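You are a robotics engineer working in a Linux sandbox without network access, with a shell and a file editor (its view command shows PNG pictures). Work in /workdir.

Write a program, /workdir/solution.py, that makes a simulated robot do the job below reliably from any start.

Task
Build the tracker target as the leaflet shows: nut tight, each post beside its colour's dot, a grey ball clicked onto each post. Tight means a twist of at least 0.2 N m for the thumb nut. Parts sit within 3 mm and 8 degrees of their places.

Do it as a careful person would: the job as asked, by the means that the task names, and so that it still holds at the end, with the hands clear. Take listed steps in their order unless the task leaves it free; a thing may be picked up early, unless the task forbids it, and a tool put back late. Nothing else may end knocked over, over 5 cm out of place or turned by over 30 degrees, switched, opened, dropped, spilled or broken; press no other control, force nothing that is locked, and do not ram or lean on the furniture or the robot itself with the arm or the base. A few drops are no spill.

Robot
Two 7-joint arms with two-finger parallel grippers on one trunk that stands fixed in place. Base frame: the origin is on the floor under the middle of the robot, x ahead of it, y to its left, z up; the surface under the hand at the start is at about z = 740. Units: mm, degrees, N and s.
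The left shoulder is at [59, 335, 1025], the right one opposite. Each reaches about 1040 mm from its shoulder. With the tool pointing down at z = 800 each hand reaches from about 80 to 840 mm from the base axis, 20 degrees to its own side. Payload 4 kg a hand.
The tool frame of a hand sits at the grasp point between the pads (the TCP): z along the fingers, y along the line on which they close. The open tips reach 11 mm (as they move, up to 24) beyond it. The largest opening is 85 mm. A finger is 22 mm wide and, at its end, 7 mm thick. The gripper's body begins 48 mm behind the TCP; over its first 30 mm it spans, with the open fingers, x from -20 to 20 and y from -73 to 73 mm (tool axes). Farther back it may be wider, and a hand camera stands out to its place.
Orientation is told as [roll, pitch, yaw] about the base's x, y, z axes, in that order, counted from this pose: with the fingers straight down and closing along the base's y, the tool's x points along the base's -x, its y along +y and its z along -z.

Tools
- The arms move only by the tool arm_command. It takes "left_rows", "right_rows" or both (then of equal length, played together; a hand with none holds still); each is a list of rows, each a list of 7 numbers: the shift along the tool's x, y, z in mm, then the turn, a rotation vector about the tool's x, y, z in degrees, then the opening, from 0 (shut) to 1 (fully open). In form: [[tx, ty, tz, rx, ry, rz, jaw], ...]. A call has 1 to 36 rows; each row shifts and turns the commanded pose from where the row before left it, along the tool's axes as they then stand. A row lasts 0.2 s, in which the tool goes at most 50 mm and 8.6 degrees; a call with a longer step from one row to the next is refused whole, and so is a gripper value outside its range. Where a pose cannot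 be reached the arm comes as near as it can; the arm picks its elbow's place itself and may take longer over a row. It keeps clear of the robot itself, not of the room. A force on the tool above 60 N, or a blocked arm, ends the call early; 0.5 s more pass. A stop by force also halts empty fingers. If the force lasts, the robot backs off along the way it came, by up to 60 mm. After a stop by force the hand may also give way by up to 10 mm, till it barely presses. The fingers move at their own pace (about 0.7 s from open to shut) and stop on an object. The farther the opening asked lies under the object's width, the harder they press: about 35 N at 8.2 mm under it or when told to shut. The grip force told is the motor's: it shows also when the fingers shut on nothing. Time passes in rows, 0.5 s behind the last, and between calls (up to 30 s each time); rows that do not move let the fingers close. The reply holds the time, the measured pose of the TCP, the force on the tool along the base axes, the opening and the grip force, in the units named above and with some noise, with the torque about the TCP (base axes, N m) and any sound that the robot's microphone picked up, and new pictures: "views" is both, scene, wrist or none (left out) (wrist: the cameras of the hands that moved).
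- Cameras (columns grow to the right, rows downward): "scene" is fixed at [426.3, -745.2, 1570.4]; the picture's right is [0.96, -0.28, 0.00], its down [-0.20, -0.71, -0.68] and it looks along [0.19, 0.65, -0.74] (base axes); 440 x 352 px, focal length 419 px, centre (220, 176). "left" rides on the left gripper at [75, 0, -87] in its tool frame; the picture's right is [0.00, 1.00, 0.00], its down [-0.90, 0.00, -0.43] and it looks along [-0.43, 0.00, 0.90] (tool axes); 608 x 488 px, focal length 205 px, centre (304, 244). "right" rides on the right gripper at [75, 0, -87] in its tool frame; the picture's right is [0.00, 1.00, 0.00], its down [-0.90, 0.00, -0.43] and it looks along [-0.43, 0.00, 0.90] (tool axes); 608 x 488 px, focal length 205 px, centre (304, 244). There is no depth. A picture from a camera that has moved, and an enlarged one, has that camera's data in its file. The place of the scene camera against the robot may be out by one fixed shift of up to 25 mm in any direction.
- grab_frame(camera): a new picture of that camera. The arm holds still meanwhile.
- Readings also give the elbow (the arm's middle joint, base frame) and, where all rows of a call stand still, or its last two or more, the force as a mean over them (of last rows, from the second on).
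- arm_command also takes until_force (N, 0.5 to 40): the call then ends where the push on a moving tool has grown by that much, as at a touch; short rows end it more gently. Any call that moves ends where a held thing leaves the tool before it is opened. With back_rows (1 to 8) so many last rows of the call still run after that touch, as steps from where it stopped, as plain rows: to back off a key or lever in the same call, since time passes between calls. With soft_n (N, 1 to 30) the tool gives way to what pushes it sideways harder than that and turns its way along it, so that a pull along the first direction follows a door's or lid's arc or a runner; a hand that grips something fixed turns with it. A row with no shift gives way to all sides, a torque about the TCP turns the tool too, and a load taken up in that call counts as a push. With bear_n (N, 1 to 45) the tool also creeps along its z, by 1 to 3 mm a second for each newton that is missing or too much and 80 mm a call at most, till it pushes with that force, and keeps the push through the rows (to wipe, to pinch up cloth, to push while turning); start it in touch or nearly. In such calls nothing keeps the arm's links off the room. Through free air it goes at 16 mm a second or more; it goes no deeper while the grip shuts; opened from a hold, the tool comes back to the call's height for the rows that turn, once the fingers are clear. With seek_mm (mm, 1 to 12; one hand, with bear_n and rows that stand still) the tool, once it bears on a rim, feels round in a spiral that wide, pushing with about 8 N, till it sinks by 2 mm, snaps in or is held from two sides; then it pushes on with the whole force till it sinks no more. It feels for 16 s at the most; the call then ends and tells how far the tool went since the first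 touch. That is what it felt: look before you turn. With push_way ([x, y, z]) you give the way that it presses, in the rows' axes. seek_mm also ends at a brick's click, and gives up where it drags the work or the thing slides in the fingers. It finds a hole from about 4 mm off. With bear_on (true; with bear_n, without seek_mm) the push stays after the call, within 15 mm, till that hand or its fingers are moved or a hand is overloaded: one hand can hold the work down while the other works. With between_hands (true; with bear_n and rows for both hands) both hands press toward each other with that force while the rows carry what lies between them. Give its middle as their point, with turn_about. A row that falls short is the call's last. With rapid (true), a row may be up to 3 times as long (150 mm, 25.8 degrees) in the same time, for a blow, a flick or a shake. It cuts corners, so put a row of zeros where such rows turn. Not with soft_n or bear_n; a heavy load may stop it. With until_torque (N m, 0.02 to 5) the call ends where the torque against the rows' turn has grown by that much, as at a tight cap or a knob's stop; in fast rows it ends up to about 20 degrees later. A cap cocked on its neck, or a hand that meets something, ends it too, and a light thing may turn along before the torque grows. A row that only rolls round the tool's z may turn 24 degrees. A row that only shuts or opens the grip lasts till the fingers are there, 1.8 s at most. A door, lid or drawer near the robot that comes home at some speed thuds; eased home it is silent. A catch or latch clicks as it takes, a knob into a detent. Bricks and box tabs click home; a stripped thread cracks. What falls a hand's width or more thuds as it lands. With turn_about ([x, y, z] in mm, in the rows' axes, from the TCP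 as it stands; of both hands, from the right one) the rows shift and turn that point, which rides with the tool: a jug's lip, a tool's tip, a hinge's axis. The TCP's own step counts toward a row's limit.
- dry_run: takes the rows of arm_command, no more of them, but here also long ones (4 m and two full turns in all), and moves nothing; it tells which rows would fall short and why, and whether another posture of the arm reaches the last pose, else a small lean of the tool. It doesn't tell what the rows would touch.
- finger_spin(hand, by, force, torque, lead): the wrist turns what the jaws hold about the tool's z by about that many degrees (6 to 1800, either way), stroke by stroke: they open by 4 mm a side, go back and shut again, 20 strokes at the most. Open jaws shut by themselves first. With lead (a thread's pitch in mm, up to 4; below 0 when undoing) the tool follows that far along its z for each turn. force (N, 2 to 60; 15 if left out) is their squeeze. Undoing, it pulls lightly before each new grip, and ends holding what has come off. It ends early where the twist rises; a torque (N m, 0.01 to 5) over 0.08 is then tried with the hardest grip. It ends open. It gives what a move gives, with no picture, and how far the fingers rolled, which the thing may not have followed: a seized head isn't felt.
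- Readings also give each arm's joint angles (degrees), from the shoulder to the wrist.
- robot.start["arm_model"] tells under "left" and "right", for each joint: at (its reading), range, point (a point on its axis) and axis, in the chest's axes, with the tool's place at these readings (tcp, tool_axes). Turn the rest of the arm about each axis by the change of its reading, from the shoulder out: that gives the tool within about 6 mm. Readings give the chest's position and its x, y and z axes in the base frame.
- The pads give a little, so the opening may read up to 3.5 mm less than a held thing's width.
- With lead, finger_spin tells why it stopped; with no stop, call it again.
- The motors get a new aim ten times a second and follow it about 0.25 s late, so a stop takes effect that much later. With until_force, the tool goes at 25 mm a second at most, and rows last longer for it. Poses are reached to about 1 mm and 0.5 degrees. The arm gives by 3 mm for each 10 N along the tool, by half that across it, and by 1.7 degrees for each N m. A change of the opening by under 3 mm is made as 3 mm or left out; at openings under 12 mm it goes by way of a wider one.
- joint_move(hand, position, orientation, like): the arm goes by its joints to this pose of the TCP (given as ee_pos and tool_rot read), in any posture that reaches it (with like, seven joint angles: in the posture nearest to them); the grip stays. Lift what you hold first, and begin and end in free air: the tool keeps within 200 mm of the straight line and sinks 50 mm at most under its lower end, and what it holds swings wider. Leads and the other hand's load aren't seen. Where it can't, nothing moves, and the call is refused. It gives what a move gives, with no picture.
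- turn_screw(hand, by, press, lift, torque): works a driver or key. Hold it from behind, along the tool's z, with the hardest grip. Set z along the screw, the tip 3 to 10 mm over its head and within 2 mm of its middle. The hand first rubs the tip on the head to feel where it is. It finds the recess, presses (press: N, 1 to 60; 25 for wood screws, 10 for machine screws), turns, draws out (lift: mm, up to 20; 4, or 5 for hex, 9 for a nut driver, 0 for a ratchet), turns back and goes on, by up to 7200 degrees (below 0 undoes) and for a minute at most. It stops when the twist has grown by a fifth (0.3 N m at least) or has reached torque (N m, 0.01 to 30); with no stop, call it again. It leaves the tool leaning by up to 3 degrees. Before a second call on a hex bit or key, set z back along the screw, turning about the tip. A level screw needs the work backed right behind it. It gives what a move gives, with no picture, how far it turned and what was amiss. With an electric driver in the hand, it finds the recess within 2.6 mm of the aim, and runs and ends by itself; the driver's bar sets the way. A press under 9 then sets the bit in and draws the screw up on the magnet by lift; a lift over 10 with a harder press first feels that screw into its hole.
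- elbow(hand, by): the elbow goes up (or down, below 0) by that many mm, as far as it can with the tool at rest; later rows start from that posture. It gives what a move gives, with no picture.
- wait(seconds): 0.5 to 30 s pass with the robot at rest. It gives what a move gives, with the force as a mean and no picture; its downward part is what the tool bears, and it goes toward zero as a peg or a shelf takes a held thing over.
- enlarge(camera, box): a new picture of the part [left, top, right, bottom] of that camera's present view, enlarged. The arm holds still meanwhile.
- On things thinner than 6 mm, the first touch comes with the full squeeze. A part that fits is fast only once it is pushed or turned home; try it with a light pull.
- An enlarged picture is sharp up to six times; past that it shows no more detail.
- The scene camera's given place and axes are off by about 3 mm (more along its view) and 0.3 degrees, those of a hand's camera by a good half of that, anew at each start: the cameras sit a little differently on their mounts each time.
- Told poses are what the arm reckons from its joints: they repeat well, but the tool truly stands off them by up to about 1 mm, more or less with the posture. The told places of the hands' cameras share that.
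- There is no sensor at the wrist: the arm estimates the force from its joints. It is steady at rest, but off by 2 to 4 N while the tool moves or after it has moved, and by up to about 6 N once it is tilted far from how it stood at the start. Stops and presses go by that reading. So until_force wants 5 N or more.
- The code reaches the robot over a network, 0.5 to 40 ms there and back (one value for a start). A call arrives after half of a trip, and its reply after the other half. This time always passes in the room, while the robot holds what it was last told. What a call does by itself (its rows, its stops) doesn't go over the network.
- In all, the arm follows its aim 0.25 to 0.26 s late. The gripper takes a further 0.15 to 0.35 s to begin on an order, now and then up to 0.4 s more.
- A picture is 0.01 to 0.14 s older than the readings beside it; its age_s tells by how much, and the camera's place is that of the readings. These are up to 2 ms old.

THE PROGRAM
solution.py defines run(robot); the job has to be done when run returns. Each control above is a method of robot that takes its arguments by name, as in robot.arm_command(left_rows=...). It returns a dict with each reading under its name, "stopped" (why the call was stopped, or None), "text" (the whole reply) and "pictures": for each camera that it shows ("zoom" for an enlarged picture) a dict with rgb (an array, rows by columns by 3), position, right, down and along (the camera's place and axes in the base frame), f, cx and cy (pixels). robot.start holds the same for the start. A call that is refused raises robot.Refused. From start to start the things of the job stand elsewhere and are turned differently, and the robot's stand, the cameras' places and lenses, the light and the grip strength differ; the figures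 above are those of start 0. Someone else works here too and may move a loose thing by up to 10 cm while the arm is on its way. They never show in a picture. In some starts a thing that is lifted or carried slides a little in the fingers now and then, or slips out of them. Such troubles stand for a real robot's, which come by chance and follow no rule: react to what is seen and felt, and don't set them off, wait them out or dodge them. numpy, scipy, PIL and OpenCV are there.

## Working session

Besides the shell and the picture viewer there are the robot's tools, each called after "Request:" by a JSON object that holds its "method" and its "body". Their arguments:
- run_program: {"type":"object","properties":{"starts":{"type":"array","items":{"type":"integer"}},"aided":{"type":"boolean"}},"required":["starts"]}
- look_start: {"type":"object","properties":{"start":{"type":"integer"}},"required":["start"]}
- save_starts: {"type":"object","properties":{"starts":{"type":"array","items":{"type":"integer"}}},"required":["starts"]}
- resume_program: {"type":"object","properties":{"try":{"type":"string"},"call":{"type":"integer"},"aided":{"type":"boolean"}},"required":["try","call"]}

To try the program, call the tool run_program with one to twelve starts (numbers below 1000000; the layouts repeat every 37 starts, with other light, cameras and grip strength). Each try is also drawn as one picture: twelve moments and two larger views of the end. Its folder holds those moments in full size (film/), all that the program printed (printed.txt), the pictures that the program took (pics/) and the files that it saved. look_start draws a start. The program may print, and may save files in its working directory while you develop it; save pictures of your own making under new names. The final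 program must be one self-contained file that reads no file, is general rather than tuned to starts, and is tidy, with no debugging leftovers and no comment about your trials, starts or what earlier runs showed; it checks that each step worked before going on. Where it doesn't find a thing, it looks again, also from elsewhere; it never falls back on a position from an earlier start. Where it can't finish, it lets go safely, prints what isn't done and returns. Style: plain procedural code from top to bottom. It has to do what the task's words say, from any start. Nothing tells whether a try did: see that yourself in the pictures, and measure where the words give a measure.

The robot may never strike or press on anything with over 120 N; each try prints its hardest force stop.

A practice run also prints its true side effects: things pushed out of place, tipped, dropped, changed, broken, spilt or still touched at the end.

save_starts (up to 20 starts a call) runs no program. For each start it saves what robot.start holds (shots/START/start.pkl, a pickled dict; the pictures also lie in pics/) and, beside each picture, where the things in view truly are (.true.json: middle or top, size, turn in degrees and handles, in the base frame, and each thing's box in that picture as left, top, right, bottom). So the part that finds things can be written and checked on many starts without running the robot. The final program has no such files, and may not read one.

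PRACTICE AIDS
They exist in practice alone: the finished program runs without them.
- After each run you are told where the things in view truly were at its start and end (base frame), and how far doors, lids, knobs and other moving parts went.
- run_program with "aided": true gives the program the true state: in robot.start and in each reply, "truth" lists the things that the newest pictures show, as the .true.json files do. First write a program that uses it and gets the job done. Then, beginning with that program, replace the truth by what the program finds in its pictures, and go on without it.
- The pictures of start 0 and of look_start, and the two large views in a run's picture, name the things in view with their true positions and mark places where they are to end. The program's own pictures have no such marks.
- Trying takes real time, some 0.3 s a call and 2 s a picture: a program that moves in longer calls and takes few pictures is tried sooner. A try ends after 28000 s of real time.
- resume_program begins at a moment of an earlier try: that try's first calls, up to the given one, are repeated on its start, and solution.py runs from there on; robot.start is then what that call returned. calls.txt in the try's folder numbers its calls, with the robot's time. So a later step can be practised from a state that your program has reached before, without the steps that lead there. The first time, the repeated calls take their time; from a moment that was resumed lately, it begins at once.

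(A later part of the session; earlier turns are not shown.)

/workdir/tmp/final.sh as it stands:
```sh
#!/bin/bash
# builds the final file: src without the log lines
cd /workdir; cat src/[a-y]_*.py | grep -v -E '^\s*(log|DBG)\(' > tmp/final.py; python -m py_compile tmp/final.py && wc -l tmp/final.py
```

```bash
cd /workdir; cat src/h_look.py src/i_work.py
```

```text
# ---------------------------------------------------------------- looking

WIDE_BOX, FINGER_BOX = (144, 40, 464, 297), (194, 220, 414, 396)


def scan_table(shift):
    """Pictures of the whole table from a grid of places, moved by `shift`; each hand takes its own side."""
    views = []
    for hand, side in SIDE.items():
        park(other_hand(hand))
        arm, fingers = cell.arms[hand], []
        arm.opening = FULL_OPENING
        rows = [(430, 0), (530, 16), (610, 32)]
        for column, y in enumerate((540, 340, 115)):
            for x, tilt in rows[::-1] if column % 2 else rows:
                travel(hand, (np.array([x, side * y, 975.0]) + shift, tool_axes(0, tilt)))
                views.append(snap(hand, WIDE_BOX))
                if not arm.lens.any() and tilt == 16:
                    fingers.append(snap(hand, FINGER_BOX))
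        if fingers:
            calibrate(hand, fingers)
            for view in views:
                view.eye = view.eye + view.tool[1] @ arm.lens * (view.hand == hand)
    return views


def other_hand(hand):
    return "left" if hand == "right" else "right"


def blank_out_built(view):
    blank_out(view, BASE[1:], cell.base)
    for part in cell.parts:
        if part.built:
            blank_out(view, part.kind.shapes, part.pose)


def move_target(before, after):
    """Notes that the base, with all that is built on it, has gone from one pose to another."""
    change = compose(after, inverse(before))
    log('target', placed(cell.base[0], change) - cell.base[0], turn_of(change[1]))
    cell.base = compose(change, cell.base)
    for part in cell.parts:
        if part.built:
            part.pose = compose(change, part.pose)


def is_clear(sighting, share):
    """Whether so much of a part's outline was seen.

    A frame is vouched for by its dots and needs less; on the base, whose lettering has edges too, a part needs more.
    """
    on_base = length((sighting.pose[0] - cell.base[0])[:2]) < BASE_RADIUS + 10
    factor = 0.7 if sighting.kind.family == "frame" else 1.2 if on_base else 1
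    return sighting.hits > 12 and sighting.share > share * factor


def survey():
    """Finds the base, the scenery and all loose parts anew."""
    cell.surveys += 1
    views = scan_table(np.array([(0, 0, 0), (25, 70, 15), (-15, -70, 30)][(cell.surveys - 1) % 3]))
    base = find_base(views)
    if cell.base is None:
        if base is None:
            raise Trouble("the base is not to be seen")
        cell.base, cell.home = base, base[0]
    if base and (length(base[0] - cell.base[0]) > 5 or length(turn_of(base[1] @ cell.base[1].T)) > 5):
        move_target(cell.base, base)
    map_scenery(views)
    follow_target("right")
    for view in views:
        blank_out_built(view)
    loose = [part for part in cell.parts if not part.built]
    sightings = [seen for seen in sight_parts(views, [part.kind for part in loose]) if is_clear(seen, 0.52)]
    for part in loose:
        seen = next((seen for seen in sightings if seen.kind is part.kind), None)
        sightings = [other for other in sightings if other is not seen]
        part.pose = seen and seen.pose
    log('survey', [(p.kind.name, p.pose and np.round(p.pose[0]).tolist(), p.pose and is_upright(p.pose)) for p in loose])
    cell.stale = False


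def look_around(hand):
    """Makes sure that bare table doesn't show where a loose part should be."""
    view = snap(hand, (64, 30, 544, 415))
    for part in cell.parts:
        if part.pose and not part.built:
            middles = np.array([piece.mean(0) for piece in pieces_of(part.kind.shapes, part.pose)])
            if bare_table([view], middles).mean() > 0.6 and fit_part([view], part.kind, part.pose, 3).share < 0.3:
                raise Trouble(f"the {part.kind.name} has left its place")


def look_closely(hand, part):
    """Measures a loose part's pose from the hand above it; in deep shade, its outline has to do without its colour."""
    kind = part.kind
    view = snap_around(hand, np.vstack(pieces_of(kind.shapes, part.pose)), 22)
    blank_out_built(view)
    sightings = [fit_part([view], kind, part.pose, 4)]
    if kind.family != "frame":
        sightings += [seen for seen in sight_parts([view], [kind])
                      if length(middle_of(kind, seen.pose) - middle_of(kind, part.pose)) < 20]
    seen = max(sightings, key=merit)
    log('close', view.id, kind.name, seen.pose[0], seen.pose[0] - part.pose[0], is_upright(seen.pose), np.array([s.share for s in sightings]))
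    DBG(view, shapes_of(kind, seen.pose), seen.pose)
    by_colour = is_clear(seen, 0.4)
    if not by_colour:
        seen = fit_part([view], kind, part.pose, 4, by_colour)
        log('plain', seen.share)
        if not is_clear(seen, 0.5):
            raise Trouble(f"the {kind.name} is not where it was seen")
    part.pose = fit_part([view], kind, seen.pose, 1.5, by_colour).pose


def load_pose(hand):
    return compose(tool_pose(hand), cell.arms[hand].hold)


def look_at_load(hand):
    """Measures how the part sits between the pads, where it may have slid or tipped; tells whether that worked."""
    arm = cell.arms[hand]
    kind = arm.load.kind
    view = in_tool(snap_around(hand, np.vstack(pieces_of(kind.shapes, load_pose(hand))), 12))
    blank_out(view, pad_shapes(view.opening)[::2], (np.zeros(3), np.eye(3)))
    shapes, end_on = colourless(kind.shapes), arm.hold[1][0, 2] > 0.5
    if kind.family == "post" and not end_on:
        shapes[:2] = kind.shapes[0], solid(kind.shapes[1].points)
    down, grip = -UP @ view.tool[1], placed([0, 0, kind.grip], arm.hold)
    hinges = np.eye(3) if kind is BALL else np.eye(3)[1:2]
    moves = freedom([*0.7 * np.eye(3), 1.5 * down], [*1.5 * hinges, 1.5 * arm.hold[1][:, 2] * (kind.family == "frame")])
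    hops = [np.r_[slide * down, tip * hinge] for slide, tip, hinge in product((0, 4, 8, -7), (0, 9, -9), hinges)]
    result = search(view, shapes, arm.hold, moves, 3, grip, hops)
    log('load', view.id, kind.name, result.share, tool_pose(hand)[1] @ (placed([0, 0, kind.grip], result.pose) - grip), turn_of(result.pose[1] @ arm.hold[1].T))
    DBG(view, shapes, result.pose)
    if result.share > 0.3:
        arm.hold = result.pose
    return result.share > 0.3


def measure(hand, shapes, pose, moves, pivot, spin=0):
    """Fits a piece of the target in a new picture, leaving out what is built above it; it may have spun so far."""
    view = snap_around(hand, np.vstack(pieces_of(shapes, pose)), 12)
    for part in cell.parts:
        if part.built and part.pose[0][2] > pose[0][2] + 1:
            blank_out(view, part.kind.shapes, part.pose)
    hops = [sign * hop for hop in [*on_floor(4, spin), *on_floor(0, 2 * spin)[2:]] for sign in (1, -1)]
    result = search(view, shapes, pose, moves, 4, pivot, hops)
    log('measure', view.id, result.share, result.hits, result.pose[0] - pose[0], turn_of(result.pose[1] @ pose[1].T))
    DBG(view, shapes, result.pose)
    return result


def look_at_seat(hand, step):
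    """The step's seat as it is seen from where the hand is now."""
    seat = seat_of(step)
    if step.onto is None:
        shapes, pose, moves = BASE, cell.base, on_floor(2, 0.2)
    else:
        shapes, pose, moves = step.onto.kind.shapes, step.onto.part.pose, on_floor(2, 1.5 * (step.kind is NUT))
    if step.kind.family == "post":
        first = 1 + 3 * int(np.argmin([length(socket - step.seat) for _, socket in step.onto.kind.seats]))
        shapes = shapes[first:first + 3] + [mark(ring(3.2, SOCKET_HEIGHT - 1.7, step.seat), "dark")]
    if step.kind is BALL:
        moves = freedom(2 * np.eye(3)[:2], np.eye(3)[:2])
    result = measure(hand, shapes, pose, moves, seat[0])
    if result.share < 0.3:
        raise Trouble(f"the seat for the {step.kind.name} is not to be seen")
    return placed(step.seat, result.pose), seat[1]


def go_to_view(hand, place, aside):
    travel(hand, (np.array([place[0] - 70, place[1] + aside, 965]), tool_axes(0, 12)))


def find_on_seat(hand, kind, seat):
    """The pose of a part on this seat, or None; looks from where the hand is, then from other sides."""
    keyed = kind.family == "frame"
    for aside in (None, 30, -30, 70, -70):
        if aside:
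            go_to_view(hand, seat[0], aside)
        result = measure(hand, kind.shapes, seat, on_floor(2, 1.5 * keyed), seat[0], 5 * keyed)
        if result.share > 0.33 and length(result.pose[0] - seat[0]) < 7:
            return result.pose
    return None


def follow_target(hand):
    """Measures by the star whether the base has turned or slid a little, and then how the bar stands over it."""
    for frame in [part for part in cell.parts if part.kind.family == "frame" and part.built]:
        go_to_view(hand, cell.base[0], 0)
        result = measure(hand, frame.kind.shapes, frame.pose, on_floor(3, 3), frame.pose[0], 6)
        if result.share > 0.4:
            pose = result.pose if length(result.pose[0] - frame.pose[0]) > 5 else (frame.pose[0], result.pose[1])
            if frame.kind is STAR:
                move_target(frame.pose, pose)
            frame.pose = pose


# ---------------------------------------------------------------- the work

# For each family: the force to lower it with, and the height above its seat under which it has gone on.
FEEL = {"spacer": (12, 5), "frame": (12, 5), "nut": (7, 8), "post": (7, 3.5), "ball": (7, 3.5)}
AIMS = ((0, 0), (0, 0), (1.3, 0), (-1.3, 0), (0, 1.2), (0, -1.2))       # ahead and aside of the seat as it is seen
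TIGHT, NUT_SQUEEZE = 0.2, 31.0     # the twist in N m that the nut must bear, and the squeeze in N to turn it with
MOST_MOVES = 20                    # after so many moves a step is given up


def list_steps():
    """The leaflet's steps in order. Each names a kind of part, what it goes onto, its seat there and how deep."""
    def step(name, kind, onto, seat, depth):
        return SimpleNamespace(name=name, kind=kind, onto=onto, seat=np.array(seat, float), depth=depth, part=None,
                               moves=0)

    stack, z = {}, BASE_TOP
    for kind in (SHORT_SPACER, STAR, LONG_SPACER, BAR):
        stack[kind.name] = step(f"{kind.name} on the stem", kind, None, z * UP, STEM_TOP - z)
        z += kind.height
    nut = step("thumb nut tight", NUT, stack[BAR.name], BAR.height * UP, STEM_TOP - z)
    posts = [step(f"{colour} post on the {frame.name}", POSTS[colour], stack[frame.name], socket - 10 * UP, 10)
             for frame in (STAR, BAR) for colour, socket in frame.seats]
    balls = [step(f"ball on the {post.name}", BALL, post, (post.kind.height - 6) * UP, 6) for post in posts]
    return [*stack.values(), nut, *posts, *balls]


def seat_of(step):
    """Where a step's part belongs: on what it goes onto, as that has been built or else as it is planned."""
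    below = cell.base if step.onto is None else step.onto.part.pose if step.onto.part else seat_of(step.onto)
    return compose(below, (step.seat, np.eye(3)))


def close_on(hand, tool, width, name):
    """Comes down on a thing from above and shuts the fingers on it."""
    play(hand, [raised(tool, 30)], rest=2)
    settle(hand, raised(tool, 30))
    if play(hand, [tool], 5, until_force=8)["stopped"]:
        play(hand, [raised(tool, HOVER)])
        raise Trouble(f"the fingers met something on their way to the {name}")
    closed_to = set_opening(hand, 0)
    if not -5 < closed_to - width < 2:
        let_go(hand)
        raise Trouble(f"the fingers closed to {closed_to} mm instead of on the {name}")


def reach_over(hand, tool, width, gap):
    park(other_hand(hand))
    untangle(hand)
    arm = cell.arms[hand]
    arm.held_width = width
    arm.opening = arm.release = width + 2 * gap
    travel(hand, raised(tool, HOVER))


def pick_up(move):
    """Takes the part as planned; gives False, with nothing touched, if a close look calls for a new plan."""
    hand, part = move.hand, move.part
    arm, planned = cell.arms[hand], compose(part.pose, move.grip)
    reach_over(hand, planned, move.width, move.play)
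    look_around(hand)
    look_closely(hand, part)
    tool = compose(part.pose, move.grip)
    if length(tool[0] - planned[0]) > 8 or length(turn_of(tool[1] @ planned[1].T)) > 12 or np.isinf(
            pose_cost(hand, tool, move.width, room_without(part), HOVER, move.play)):
        return False
    close_on(hand, tool, move.width, part.kind.name)
    arm.load, arm.hold, arm.origin, part.pose = part, compose(inverse(tool_pose(hand)), part.pose), part.pose, None
    arm.hold[0][1] = inverse(move.grip)[0][1]
    play(hand, [raised(tool, 14)], 4, rest=0)
    play(hand, [raised(tool, HOVER)], 12)
    check_load(hand)
    return True


def shift_target(move):
    """Tips and slides the target as planned; if it sticks and leans instead of sliding, it is eased back."""
    hand, start, goal = move.hand, compose(cell.base, move.grip), compose(move.goal, move.grip)
    reach_over(hand, start, move.width, PLAY)
    close_on(hand, start, move.width, "target")
    play(hand, [compose(pose, move.grip) for pose in move.tipping], 6)
    for pose in (raised(start, UNLOAD), raised(goal, UNLOAD), goal):
        play(hand, [pose], 3, rest=5)
        log('shift', tool_pose(hand)[0] - pose[0], cell.reading[hand + '_force'], cell.reading[hand + '_width'])
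    if tool_pose(hand)[0][2] < goal[0][2] + 4:
        move_target(cell.base, move.goal)
    else:
        play(hand, [start], 3, rest=5)
    let_go(hand)


def holding_at(hand, pose):
    """The tool's pose that puts its load at `pose`."""
    return compose(pose, inverse(cell.arms[hand].hold))


def let_go(hand):
    arm = cell.arms[hand]
    arm.load = None
    set_opening(hand, arm.release)
    play(hand, [raised(arm.aim, 20)], 7, rest=0)
    play(hand, [within_reach(hand, raised(arm.aim, HOVER - 20))], 12)


def set_down(hand, pose):
    part = cell.arms[hand].load
    travel(hand, holding_at(hand, raised(pose, 25)))
    look_at_load(hand)
    play(hand, [holding_at(hand, raised(pose, 14))], rest=2)
    settle(hand, holding_at(hand, raised(pose, 14)))
    feel_down(hand, 18, 5)
    check_load(hand)
    part.pose = pose
    let_go(hand)


def hover_near(hand, step, seat):
    """Brings the load near its seat, held back where there is room so that the camera sees past it."""
    part = cell.arms[hand].load
    room = room_without(part)
    for back, up in ((18, 14), (9, 26), (0, 40), (0, 14)):
        place, axes = holding_at(hand, raised(seat, step.depth + up))
        tool = place - back * along(heading_and_tilt(axes)[0]), axes
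        if pose_cost(hand, tool, part.kind.width, room, 0) < np.inf:
            break
    travel(hand, tool)


def clicks_on(hand):
    """Pushes the ball home; tells whether it was heard to snap."""
    return any("snap" in feel_down(hand, 3, force)["text"] for force in (18, 26))


def bring_home(hand, step, spin):
    """Lowers the load onto its seat, and looks and aims anew till it goes on. Gives the seat as it was seen."""
    kind = step.kind
    force, slack = FEEL[kind.family]
    for ahead, aside in AIMS:
        hover_near(hand, step, spun(seat_of(step), spin))
        if not look_at_load(hand):
            raise Trouble(f"the {kind.name} doesn't sit in the fingers as it should")
        seat = look_at_seat(hand, step)
        heading = heading_and_tilt(tool_pose(hand)[1])[0]
        tool = holding_at(hand, spun((seat[0] + ahead * along(heading) + aside * along(heading + 90), seat[1]), spin))
        if np.isinf(pose_cost(hand, raised(tool, 3), kind.width, [(obstacles(), np.inf)], 0)):
            raise Trouble(f"the {kind.name} has slid too far in the fingers")
        play(hand, [raised(tool, step.depth + 14)], 8, rest=0)
        play(hand, [raised(tool, step.depth + 3)], 4, rest=2)
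        settle(hand, raised(tool, step.depth + 3))
        log('over', load_pose(hand)[0] - seat[0])
        feel_down(hand, step.depth + 6, force, 2 if step.depth < 15 else 4)
        check_load(hand)
        log('down', load_pose(hand)[0] - seat[0])
        if load_pose(hand)[0][2] - seat[0][2] < slack and (kind is not BALL or clicks_on(hand)):
            return seat
        log('RETRY')
        play(hand, [raised(tool, step.depth + 14)], 5)
    raise Trouble(f"the {kind.name} doesn't go onto its seat")


def twist(hand, opening, by, **options):
    """Grips the nut anew with the wrist in the middle of its range, turns it slowly on, and opens."""
    place, axes = cell.arms[hand].aim = tool_pose(hand)
    back = wrap(heading_and_tilt(axes)[0] - arm_bearing(hand, (place, axes))) - by / 2
    play(hand, [(place, axes @ turn([0, 0, back * share])) for share in (0.5, 1)])
    set_opening(hand, opening)
    log('grip', cell.reading[hand + "_grasp_force"])
    path = [(place, axes @ turn([0, 0, back + angle])) for angle in range(3, by + 1, 3)]
    stopped = play(hand, path, **options)["stopped"]
    set_opening(hand, NUT.width + 2 * PLAY)
    log('twist', stopped)
    return stopped


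def nut_opening(hand):
    """The opening to ask for so that the pads press on the nut as they should, or else as hard as they can."""
    for under in range(6, 12):
        set_opening(hand, NUT.width - under)
        squeeze = cell.reading[hand + "_grasp_force"]
        set_opening(hand, NUT.width + 2 * PLAY)
        if squeeze > NUT_SQUEEZE:
            return NUT.width - under
    return 0


def has_turned(hand):
    """Whether the star shows that the loose base has begun to turn along with the nut."""
    star = next(part for part in cell.parts if part.kind is STAR)
    result = measure(hand, STAR.shapes, star.pose, on_floor(2, 3), star.pose[0], 6)
    return result.share < 0.3 or length(turn_of(result.pose[1] @ star.pose[1].T)) > 2.5


def tighten(hand):
    """Spins the nut down, turns it on till the pads slip or the base yields, and tests that it bears the twist."""
    arm = cell.arms[hand]
    arm.load, arm.opening = None, NUT.width + 2 * PLAY
    for _ in range(15):
        if order("finger_spin", hand=hand, by=1500, force=15, torque=TIGHT, lead=0.75)["stopped"]:
            arm.aim = tool_pose(hand)
            opening = nut_opening(hand)
            for _ in range(6):
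                twist(hand, opening, 24)
                if has_turned(hand):
                    break
            if all(twist(hand, opening, 45, until_torque=TIGHT) for _ in range(2)):
                return True
    return False


def put_on(move, step):
    """Seats the load; it counts as on if it is seen there, or if it was felt to go on and lies nowhere else."""
    hand, kind = move.hand, step.kind
    seat = bring_home(hand, step, turn_of(move.goal[1] @ seat_of(step)[1].T)[2])
    holds = kind is not NUT or tighten(hand)
    let_go(hand)
    if not holds:
        raise Trouble("the nut doesn't come tight")
    seen = find_on_seat(hand, kind, seat)
    if seen is None:
        survey()
    step.part = next((part for part in cell.parts if part.kind is kind and part.pose is None), None)
    if step.part is None:
        raise Trouble(f"the {kind.name} has come off its seat")
    step.part.pose, step.part.built = (seat_of(step)[0], (seen or seat)[1]), True
    if kind is NUT:
        follow_target(hand)


def empty_hands():
    """Puts what a hand still holds back where it came from."""
    for hand, arm in cell.arms.items():
        if arm.load:
            set_down(hand, arm.origin)


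def work_at(steps):
    """Makes one move toward the first of these steps, which are all that is left to do."""
    empty_hands()
    if cell.stale:
        survey()
    move = plan_clearing(steps) or choose_move(steps[0])
    log('PLAN', steps[0].name, move.aim, move.hand, move.cost, *(heading_and_tilt((cell.base if move.aim == 'shift' else move.part.pose)[1] @ move.grip[1])), *([move.goal[0], len(move.tipping)] if move.aim == 'shift' else [move.part.kind.name, move.part.pose[0], move.goal[0]]))
    if move.aim == "shift":
        shift_target(move)
        cell.stale = True
    elif pick_up(move):
        if move.aim == "seat":
            put_on(move, steps[0])
        else:
            set_down(move.hand, move.goal)
            cell.stale = move.aim == "rescue"


def inspect(steps):
    """Looks once more at each ball, or at its post if it has none; what is missing is to be done again."""
    balls = [step for step in steps if step.kind is BALL and step.onto.part]
    if balls:
        empty_hands()
        park("left")
        go_to_view("right", cell.base[0], 0)
    for ball in balls:
        for step in (ball, ball.onto) if ball.part else (ball.onto,):
            if find_on_seat("right", step.kind, step.part.pose):
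                break
            print(f"{step.name}: it is no longer on its seat")
            step.part.built, step.part.pose, cell.stale = False, None, True
            step.part = None


def build(steps):
    """Works through the steps, surveying the table anew after each trouble, till all are done or one is hopeless.

    What has been built is inspected at the end and whenever a step drags on.
    """
    while (to_do := [step for step in steps if not step.part]) and to_do[0].moves < MOST_MOVES:
        step = to_do[0]
        step.moves += 1
        try:
            if step.moves % 5 == 0:
                inspect(steps)
            else:
                work_at(to_do)
            if all(other.part for other in steps):
                inspect(steps)
        except Trouble as trouble:
            log('TROUBLE', trouble)
            print(f"{step.name}: {trouble}")
            cell.stale = True


def stand_clear(hand):
    """Puts a load back where it came from, or else down on what lies under it, and takes the hand away."""
    arm = cell.arms[hand]
    with suppress(Trouble):
        if arm.load:
            set_down(hand, arm.origin)
    try:
        if arm.load:
            feel_down(hand, load_pose(hand)[0][2] - TABLE, 5)
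            let_go(hand)
        park(hand)
    except Trouble as trouble:
        print(f"The {hand} hand is not parked: {trouble}")


def run(robot):
    cell.robot, cell.reading = robot, robot.start
    cell.arms = {hand: measure_arm(hand) for hand in SIDE}
    cell.parts = [SimpleNamespace(kind=kind, pose=None, built=False) for kind in STOCK]
    cell.base, cell.floor, cell.surveys, cell.stale = None, None, 0, True
    steps = list_steps()
    for hand in SIDE:
        with suppress(Trouble):
            swing_to(hand, rest_pose(hand))
    build(steps)
    for hand in SIDE:
        stand_clear(hand)
    undone = [step.name for step in steps if not step.part]
    print("Not done: " + "; ".join(undone) if undone else "The tracker target is built.")
```

```bash
cd /workdir; tmp/final.sh; awk 'length>120' tmp/final.py; grep -n -i -E 'log\(|DBG|debug|start [0-9]|trial|truth|open\(' tmp/final.py; python -m pyflakes tmp/final.py 2>/dev/null; cp tmp/final.py solution.py; cp tmp/final.py tmp/sol_final1.py; rm -rf tmp/src_final1; cp -r src tmp/src_final1; md5sum solution.py; df -h /workdir | tail -1; free -m
```

```text
1654 tmp/final.py
369:                         * np.maximum(np.log(total / 1.15) / 0.65, 0)),
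371:        "dark": lambda: -np.log(g),
373:        "any": lambda: np.stack([np.log(total), 10 * greenness, 3 * warmth], -1),
d6007816e486e353cf6adae77232cbaa  solution.py
/dev/vda        252G  7.4G   74G  10% /
               total        used        free      shared  buff/cache   available
Mem:            3984         380        3545          13         317        3604
Swap:              0           0           0
```

Request:
{"method": "run_program", "body": {"starts": [100,101,102,103,104,105]}}

```text
start 100: the program ran to its end; ended at 1609 s after 691 calls; force stops 0; side effects: none; picture: runs/046_start100/film.png
truly, at the start (base frame, mm): short spacer middle [600.0, 72.0, 750.0], turned 75.0 degrees; four-armed star middle [853.0, 238.0, 748.0], turned 118.0 degrees; long spacer middle [624.0, 15.0, 755.0], turned 30.0 degrees; two-armed bar middle [829.0, -82.0, 748.0], turned -61.0 degrees; long post middle [687.0, 255.0, 784.0], turned -90.0 degrees; medium post middle [633.0, 205.0, 774.0], turned -90.0 degrees; short post middle [606.0, 119.0, 760.0], turned -168.0 degrees; medium post middle [687.0, 205.0, 774.0], turned -90.0 degrees; long post middle [687.0, 155.0, 784.0], turned -90.0 degrees; short post middle [591.0, 218.0, 760.0], turned 104.0 degrees; thumb nut middle [753.0, -206.0, 747.0], turned 16.0 degrees; marker ball middle [438.0, -207.0, 752.0], turned -37.0 degrees; marker ball middle [593.0, -341.0, 752.0], turned -129.0 degrees; marker ball middle [469.0, -344.0, 752.0], turned -60.0 degrees; marker ball middle [526.0, -202.0, 752.0], turned -47.0 degrees; marker ball middle [652.0, -362.0, 760.0], turned -37.0 degrees
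truly, at the end (base frame, mm): short spacer middle [675.0, -95.0, 766.0], turned 44.0 degrees; four-armed star middle [677.0, -93.0, 784.0], turned -90.0 degrees; long spacer middle [675.0, -94.0, 807.0], turned 21.0 degrees; two-armed bar middle [678.0, -94.0, 830.0], turned -91.0 degrees; long post middle [733.0, -100.0, 866.0], turned -113.0 degrees; medium post middle [722.0, -40.0, 810.0], turned -106.0 degrees; short post middle [624.0, -87.0, 846.0], turned 176.0 degrees; medium post middle [633.0, -145.0, 810.0], turned -78.0 degrees; long post middle [710.0, -169.0, 820.0], turned -121.0 degrees; short post middle [639.0, -17.0, 800.0], turned 88.0 degrees; thumb nut middle [675.0, -95.0, 845.0], turned -2.0 degrees; marker ball middle [733.0, -100.0, 913.0], turned -7.0 degrees; marker ball middle [639.0, -17.0, 827.0], turned -102.0 degrees; marker ball middle [624.0, -87.0, 873.0], turned -31.0 degrees; marker ball middle [710.0, -169.0, 867.0], turned -48.0 degrees; marker ball middle [722.0, -40.0, 847.0], turned 21.0 degrees
star on the stem: the long spacer has left its place
star on the stem: the long spacer has left its place
star on the stem: the long spacer has left its place
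star on the stem: the fingers closed to 0.0 mm instead of on the star
The tracker target is built.

start 101: the program ran to its end; ended at 1353 s after 604 calls; force stops 0; side effects: none; picture: runs/046_start101/film.png
truly, at the start (base frame, mm): short spacer middle [693.0, -174.0, 750.0], turned -47.0 degrees; four-armed star middle [808.0, 180.0, 748.0], turned -111.0 degrees; long spacer middle [513.0, 6.0, 755.0], turned -29.0 degrees; two-armed bar middle [442.0, -93.0, 748.0], turned 22.0 degrees; long post middle [587.0, 205.0, 784.0], turned -90.0 degrees; medium post middle [533.0, 155.0, 774.0], turned -90.0 degrees; short post middle [447.0, 70.0, 760.0], turned -19.0 degrees; medium post middle [587.0, 155.0, 774.0], turned -90.0 degrees; long post middle [587.0, 105.0, 784.0], turned -90.0 degrees; short post middle [450.0, 263.0, 760.0], turned -100.0 degrees; thumb nut middle [568.0, -291.0, 747.0], turned -175.0 degrees; marker ball middle [617.0, -320.0, 752.0], turned -95.0 degrees; marker ball middle [533.0, -445.0, 760.0], turned -90.0 degrees; marker ball middle [533.0, -495.0, 760.0], turned -90.0 degrees; marker ball middle [653.0, -417.0, 752.0], turned -141.0 degrees; marker ball middle [587.0, -445.0, 760.0], turned -90.0 degrees
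truly, at the end (base frame, mm): short spacer middle [576.0, -145.0, 766.0], turned -83.0 degrees; four-armed star middle [577.0, -143.0, 784.0], turned -90.0 degrees; long spacer middle [575.0, -144.0, 807.0], turned -69.0 degrees; two-armed bar middle [578.0, -145.0, 830.0], turned -90.0 degrees; long post middle [609.0, -220.0, 820.0], turned -120.0 degrees; medium post middle [622.0, -90.0, 810.0], turned -105.0 degrees; short post middle [524.0, -138.0, 846.0], turned -34.0 degrees; medium post middle [533.0, -195.0, 810.0], turned -136.0 degrees; long post middle [633.0, -151.0, 866.0], turned -121.0 degrees; short post middle [540.0, -67.0, 800.0], turned -134.0 degrees; thumb nut middle [575.0, -145.0, 845.0], turned 164.0 degrees; marker ball middle [633.0, -151.0, 913.0], turned -81.0 degrees; marker ball middle [533.0, -195.0, 847.0], turned -113.0 degrees; marker ball middle [609.0, -220.0, 867.0], turned -44.0 degrees
short spacer on the stem: the short spacer is no longer between the fingers
red post on the star: the red post is no longer between the fingers
The tracker target is built.

start 102: the program ran to its end; ended at 1089 s after 498 calls; force stops 0; side effects: none; picture: runs/046_start102/film.png
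truly, at the start (base frame, mm): short spacer middle [524.0, 39.0, 750.0], turned 39.0 degrees; four-armed star middle [708.0, 96.0, 748.0], turned -5.0 degrees; long spacer middle [454.0, -204.0, 755.0], turned -31.0 degrees; two-armed bar middle [729.0, -237.0, 748.0], turned -148.0 degrees; long post middle [587.0, 255.0, 784.0], turned -90.0 degrees; medium post middle [533.0, 205.0, 774.0], turned -90.0 degrees; short post middle [541.0, 85.0, 760.0], turned 54.0 degrees; medium post middle [587.0, 205.0, 774.0], turned -90.0 degrees; long post middle [587.0, 155.0, 784.0], turned -90.0 degrees; short post middle [651.0, 297.0, 760.0], turned 154.0 degrees; thumb nut middle [564.0, -198.0, 747.0], turned -135.0 degrees; marker ball middle [506.0, -245.0, 752.0], turned 83.0 degrees; marker ball middle [428.0, -414.0, 752.0], turned 42.0 degrees; marker ball middle [523.0, -493.0, 752.0], turned 138.0 degrees; marker ball middle [597.0, -247.0, 752.0], turned 134.0 degrees; marker ball middle [718.0, -341.0, 752.0], turned 145.0 degrees
truly, at the end (base frame, mm): short spacer middle [575.0, -95.0, 766.0], turned 25.0 degrees; four-armed star middle [577.0, -93.0, 784.0], turned -91.0 degrees; long spacer middle [575.0, -94.0, 807.0], turned -24.0 degrees; two-armed bar middle [578.0, -95.0, 830.0], turned -91.0 degrees; long post middle [632.0, -101.0, 866.0], turned -107.0 degrees; medium post middle [622.0, -41.0, 810.0], turned -106.0 degrees; short post middle [523.0, -87.0, 846.0], turned 37.0 degrees; medium post middle [532.0, -145.0, 810.0], turned -90.0 degrees; long post middle [608.0, -170.0, 820.0], turned -120.0 degrees; short post middle [540.0, -16.0, 800.0], turned 123.0 degrees; thumb nut middle [575.0, -95.0, 845.0], turned -144.0 degrees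; marker ball middle [540.0, -16.0, 827.0], turned 100.0 degrees; marker ball middle [632.0, -101.0, 913.0], turned 85.0 degrees; marker ball middle [608.0, -170.0, 867.0], turned -132.0 degrees; marker ball middle [622.0, -41.0, 847.0], turned 163.0 degrees; marker ball middle [523.0, -87.0, 873.0], turned 173.0 degrees
The tracker target is built.

start 103: the program ran to its end; ended at 2196 s after 894 calls; force stops 0; side effects: none; picture: runs/046_start103/film.png
truly, at the start (base frame, mm): short spacer middle [784.0, 487.0, 750.0], turned 136.0 degrees; four-armed star middle [843.0, 298.0, 748.0], turned 121.0 degrees; long spacer middle [473.0, -234.0, 755.0], turned 116.0 degrees; two-armed bar middle [759.0, -165.0, 748.0], turned 8.0 degrees; long post middle [637.0, 405.0, 784.0], turned -90.0 degrees; medium post middle [583.0, 355.0, 774.0], turned -90.0 degrees; short post middle [574.0, 178.0, 760.0], turned -142.0 degrees; medium post middle [637.0, 355.0, 774.0], turned -90.0 degrees; long post middle [637.0, 305.0, 784.0], turned -90.0 degrees; short post middle [553.0, 411.0, 760.0], turned -79.0 degrees; thumb nut middle [586.0, -121.0, 747.0], turned -57.0 degrees; marker ball middle [452.0, -182.0, 752.0], turned 112.0 degrees; marker ball middle [598.0, -236.0, 760.0], turned 119.0 degrees; marker ball middle [564.0, -313.0, 760.0], turned 28.0 degrees; marker ball middle [658.0, -193.0, 760.0], turned -177.0 degrees; marker ball middle [695.0, -151.0, 752.0], turned 32.0 degrees
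truly, at the end (base frame, mm): four-armed star middle [627.0, 57.0, 784.0], turned -90.0 degrees; long spacer middle [624.0, 55.0, 807.0], turned 156.0 degrees; two-armed bar middle [726.0, -176.0, 748.0], turned 164.0 degrees; long post middle [637.0, 405.0, 784.0], turned -90.0 degrees; medium post middle [583.0, 355.0, 774.0], turned -90.0 degrees; short post middle [574.0, 178.0, 760.0], turned -142.0 degrees; medium post middle [637.0, 355.0, 774.0], turned -90.0 degrees; long post middle [637.0, 305.0, 784.0], turned -90.0 degrees; short post middle [553.0, 411.0, 760.0], turned -79.0 degrees; thumb nut middle [586.0, -121.0, 747.0], turned -57.0 degrees; marker ball middle [452.0, -182.0, 752.0], turned 112.0 degrees; marker ball middle [598.0, -236.0, 760.0], turned 119.0 degrees; marker ball middle [564.0, -313.0, 760.0], turned 28.0 degrees; marker ball middle [656.0, -193.0, 760.0], turned -177.0 degrees; marker ball middle [695.0, -151.0, 752.0], turned 32.0 degrees; marker ball middle [683.0, -188.0, 748.0], turned -167.0 degrees
long spacer on the stem: the long spacer is no longer between the fingers
long spacer on the stem: the long spacer is no longer between the fingers
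bar on the stem: the bar is no longer between the fingers
bar on the stem: no bar is to be seen
bar on the stem: no bar is to be seen
bar on the stem: no bar is to be seen
bar on the stem: no bar is to be seen
bar on the stem: no bar is to be seen
bar on the stem: no bar is to be seen
bar on the stem: no bar is to be seen
bar on the stem: no bar is to be seen
bar on the stem: no bar is to be seen
bar on the stem: no bar is to be seen
bar on the stem: no bar is to be seen
bar on the stem: no bar is to be seen
bar on the stem: no bar is to be seen
bar on the stem: no bar is to be seen
bar on the stem: no bar is to be seen
Not done: bar on the stem; thumb nut tight; red post on the star; blue post on the star; blue post on the star; green post on the star; red post on the bar; green post on the bar; ball on the red post on the star; ball on the blue post on the star; ball on the blue post on the star; ball on the green post on the star; ball on the red post on the bar; ball on the green post on the bar

start 104: the program ran to its end; ended at 2681 s after 1113 calls; force stops 0; side effects: none; picture: runs/046_start104/film.png
truly, at the start (base frame, mm): short spacer middle [449.0, 32.0, 750.0], turned 157.0 degrees; four-armed star middle [706.0, 335.0, 748.0], turned -83.0 degrees; long spacer middle [531.0, -169.0, 755.0], turned 139.0 degrees; two-armed bar middle [770.0, -287.0, 748.0], turned 78.0 degrees; long post middle [587.0, 305.0, 784.0], turned -90.0 degrees; medium post middle [533.0, 255.0, 774.0], turned -90.0 degrees; short post middle [590.0, 98.0, 760.0], turned -62.0 degrees; medium post middle [587.0, 255.0, 774.0], turned -90.0 degrees; long post middle [587.0, 205.0, 784.0], turned -90.0 degrees; short post middle [387.0,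 295.0, 760.0], turned 123.0 degrees; thumb nut middle [457.0, -57.0, 747.0], turned 41.0 degrees; marker ball middle [609.0, -173.0, 752.0], turned 45.0 degrees; marker ball middle [542.0, -343.0, 760.0], turned -100.0 degrees; marker ball middle [407.0, -367.0, 752.0], turned 64.0 degrees; marker ball middle [582.0, -302.0, 760.0], turned -82.0 degrees; marker ball middle [587.0, -345.0, 760.0], turned -90.0 degrees
truly, at the end (base frame, mm): short spacer middle [575.0, -44.0, 766.0], turned 157.0 degrees; four-armed star middle [577.0, -43.0, 784.0], turned -90.0 degrees; long spacer middle [575.0, -45.0, 807.0], turned 117.0 degrees; two-armed bar middle [691.0, -323.0, 748.0], turned 82.0 degrees; long post middle [587.0, 305.0, 784.0], turned -90.0 degrees; medium post middle [533.0, 255.0, 774.0], turned -90.0 degrees; short post middle [590.0, 98.0, 760.0], turned -62.0 degrees; medium post middle [587.0, 255.0, 774.0], turned -90.0 degrees; long post middle [587.0, 205.0, 784.0], turned -90.0 degrees; short post middle [387.0, 295.0, 760.0], turned 123.0 degrees; thumb nut middle [457.0, -57.0, 747.0], turned 41.0 degrees; marker ball middle [609.0, -173.0, 752.0], turned 45.0 degrees; marker ball middle [542.0, -343.0, 760.0], turned -100.0 degrees; marker ball middle [407.0, -367.0, 752.0], turned 64.0 degrees; marker ball middle [582.0, -302.0, 760.0], turned -82.0 degrees; marker ball middle [587.0, -345.0, 760.0], turned -90.0 degrees
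bar on the stem: joint_move was refused (it found no way there; nothing moved)
bar on the stem: joint_move was refused (it found no way there; nothing moved)
bar on the stem: joint_move was refused (it found no way there; nothing moved)
bar on the stem: joint_move was refused (it found no way there; nothing moved)
bar on the stem: joint_move was refused (it found no way there; nothing moved)
bar on the stem: joint_move was refused (it found no way there; nothing moved)
bar on the stem: joint_move was refused (it found no way there; nothing moved)
bar on the stem: joint_move was refused (it found no way there; nothing moved)
bar on the stem: joint_move was refused (it found no way there; nothing moved)
bar on the stem: joint_move was refused (it found no way there; nothing moved)
bar on the stem: joint_move was refused (it found no way there; nothing moved)
bar on the stem: joint_move was refused (it found no way there; nothing moved)
bar on the stem: joint_move was refused (it found no way there; nothing moved)
bar on the stem: joint_move was refused (it found no way there; nothing moved)
bar on the stem: joint_move was refused (it found no way there; nothing moved)
bar on the stem: the fingers closed to 0.0 mm instead of on the bar
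Not done: bar on the stem; thumb nut tight; red post on the star; blue post on the star; blue post on the star; green post on the star; red post on the bar; green post on the bar; ball on the red post on the star; ball on the blue post on the star; ball on the blue post on the star; ball on the green post on the star; ball on the red post on the bar; ball on the green post on the bar

start 105: the program ran to its end; ended at 1156 s after 532 calls; force stops 0; side effects: none; picture: runs/046_start105/film.png
truly, at the start (base frame, mm): short spacer middle [742.0, 7.0, 750.0], turned -109.0 degrees; four-armed star middle [704.0, 159.0, 748.0], turned -135.0 degrees; long spacer middle [542.0, -544.0, 755.0], turned -75.0 degrees; two-armed bar middle [705.0, -276.0, 748.0], turned -138.0 degrees; long post middle [587.0, 255.0, 784.0], turned -90.0 degrees; medium post middle [533.0, 205.0, 774.0], turned -90.0 degrees; short post middle [499.0, 167.0, 760.0], turned 38.0 degrees; medium post middle [587.0, 205.0, 774.0], turned -90.0 degrees; long post middle [587.0, 155.0, 784.0], turned -90.0 degrees; short post middle [451.0, 291.0, 760.0], turned 3.0 degrees; thumb nut middle [535.0, -202.0, 747.0], turned 44.0 degrees; marker ball middle [500.0, -329.0, 752.0], turned 173.0 degrees; marker ball middle [435.0, -369.0, 752.0], turned -112.0 degrees; marker ball middle [514.0, -483.0, 752.0], turned -53.0 degrees; marker ball middle [558.0, -398.0, 760.0], turned 20.0 degrees; marker ball middle [600.0, -397.0, 760.0], turned -82.0 degrees
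truly, at the end (base frame, mm): short spacer middle [576.0, -95.0, 766.0], turned -99.0 degrees; four-armed star middle [577.0, -93.0, 784.0], turned -90.0 degrees; long spacer middle [575.0, -95.0, 807.0], turned -45.0 degrees; two-armed bar middle [578.0, -95.0, 830.0], turned -91.0 degrees; long post middle [609.0, -169.0, 820.0], turned -120.0 degrees; medium post middle [621.0, -40.0, 810.0], turned -105.0 degrees; short post middle [539.0, -17.0, 800.0], turned 7.0 degrees; medium post middle [532.0, -145.0, 810.0], turned -90.0 degrees; long post middle [633.0, -101.0, 866.0], turned -106.0 degrees; short post middle [523.0, -87.0, 846.0], turned -40.0 degrees; thumb nut middle [575.0, -95.0, 845.0], turned -9.0 degrees; marker ball middle [633.0, -101.0, 913.0], turned 177.0 degrees; marker ball middle [523.0, -87.0, 873.0], turned -80.0 degrees; marker ball middle [609.0, -169.0, 867.0], turned -67.0 degrees; marker ball middle [621.0, -40.0, 847.0], turned 61.0 degrees; marker ball middle [539.0, -17.0, 827.0], turned -39.0 degrees
ball on the red post on the bar: the fingers closed to 0.0 mm instead of on the ball
The tracker target is built.
```

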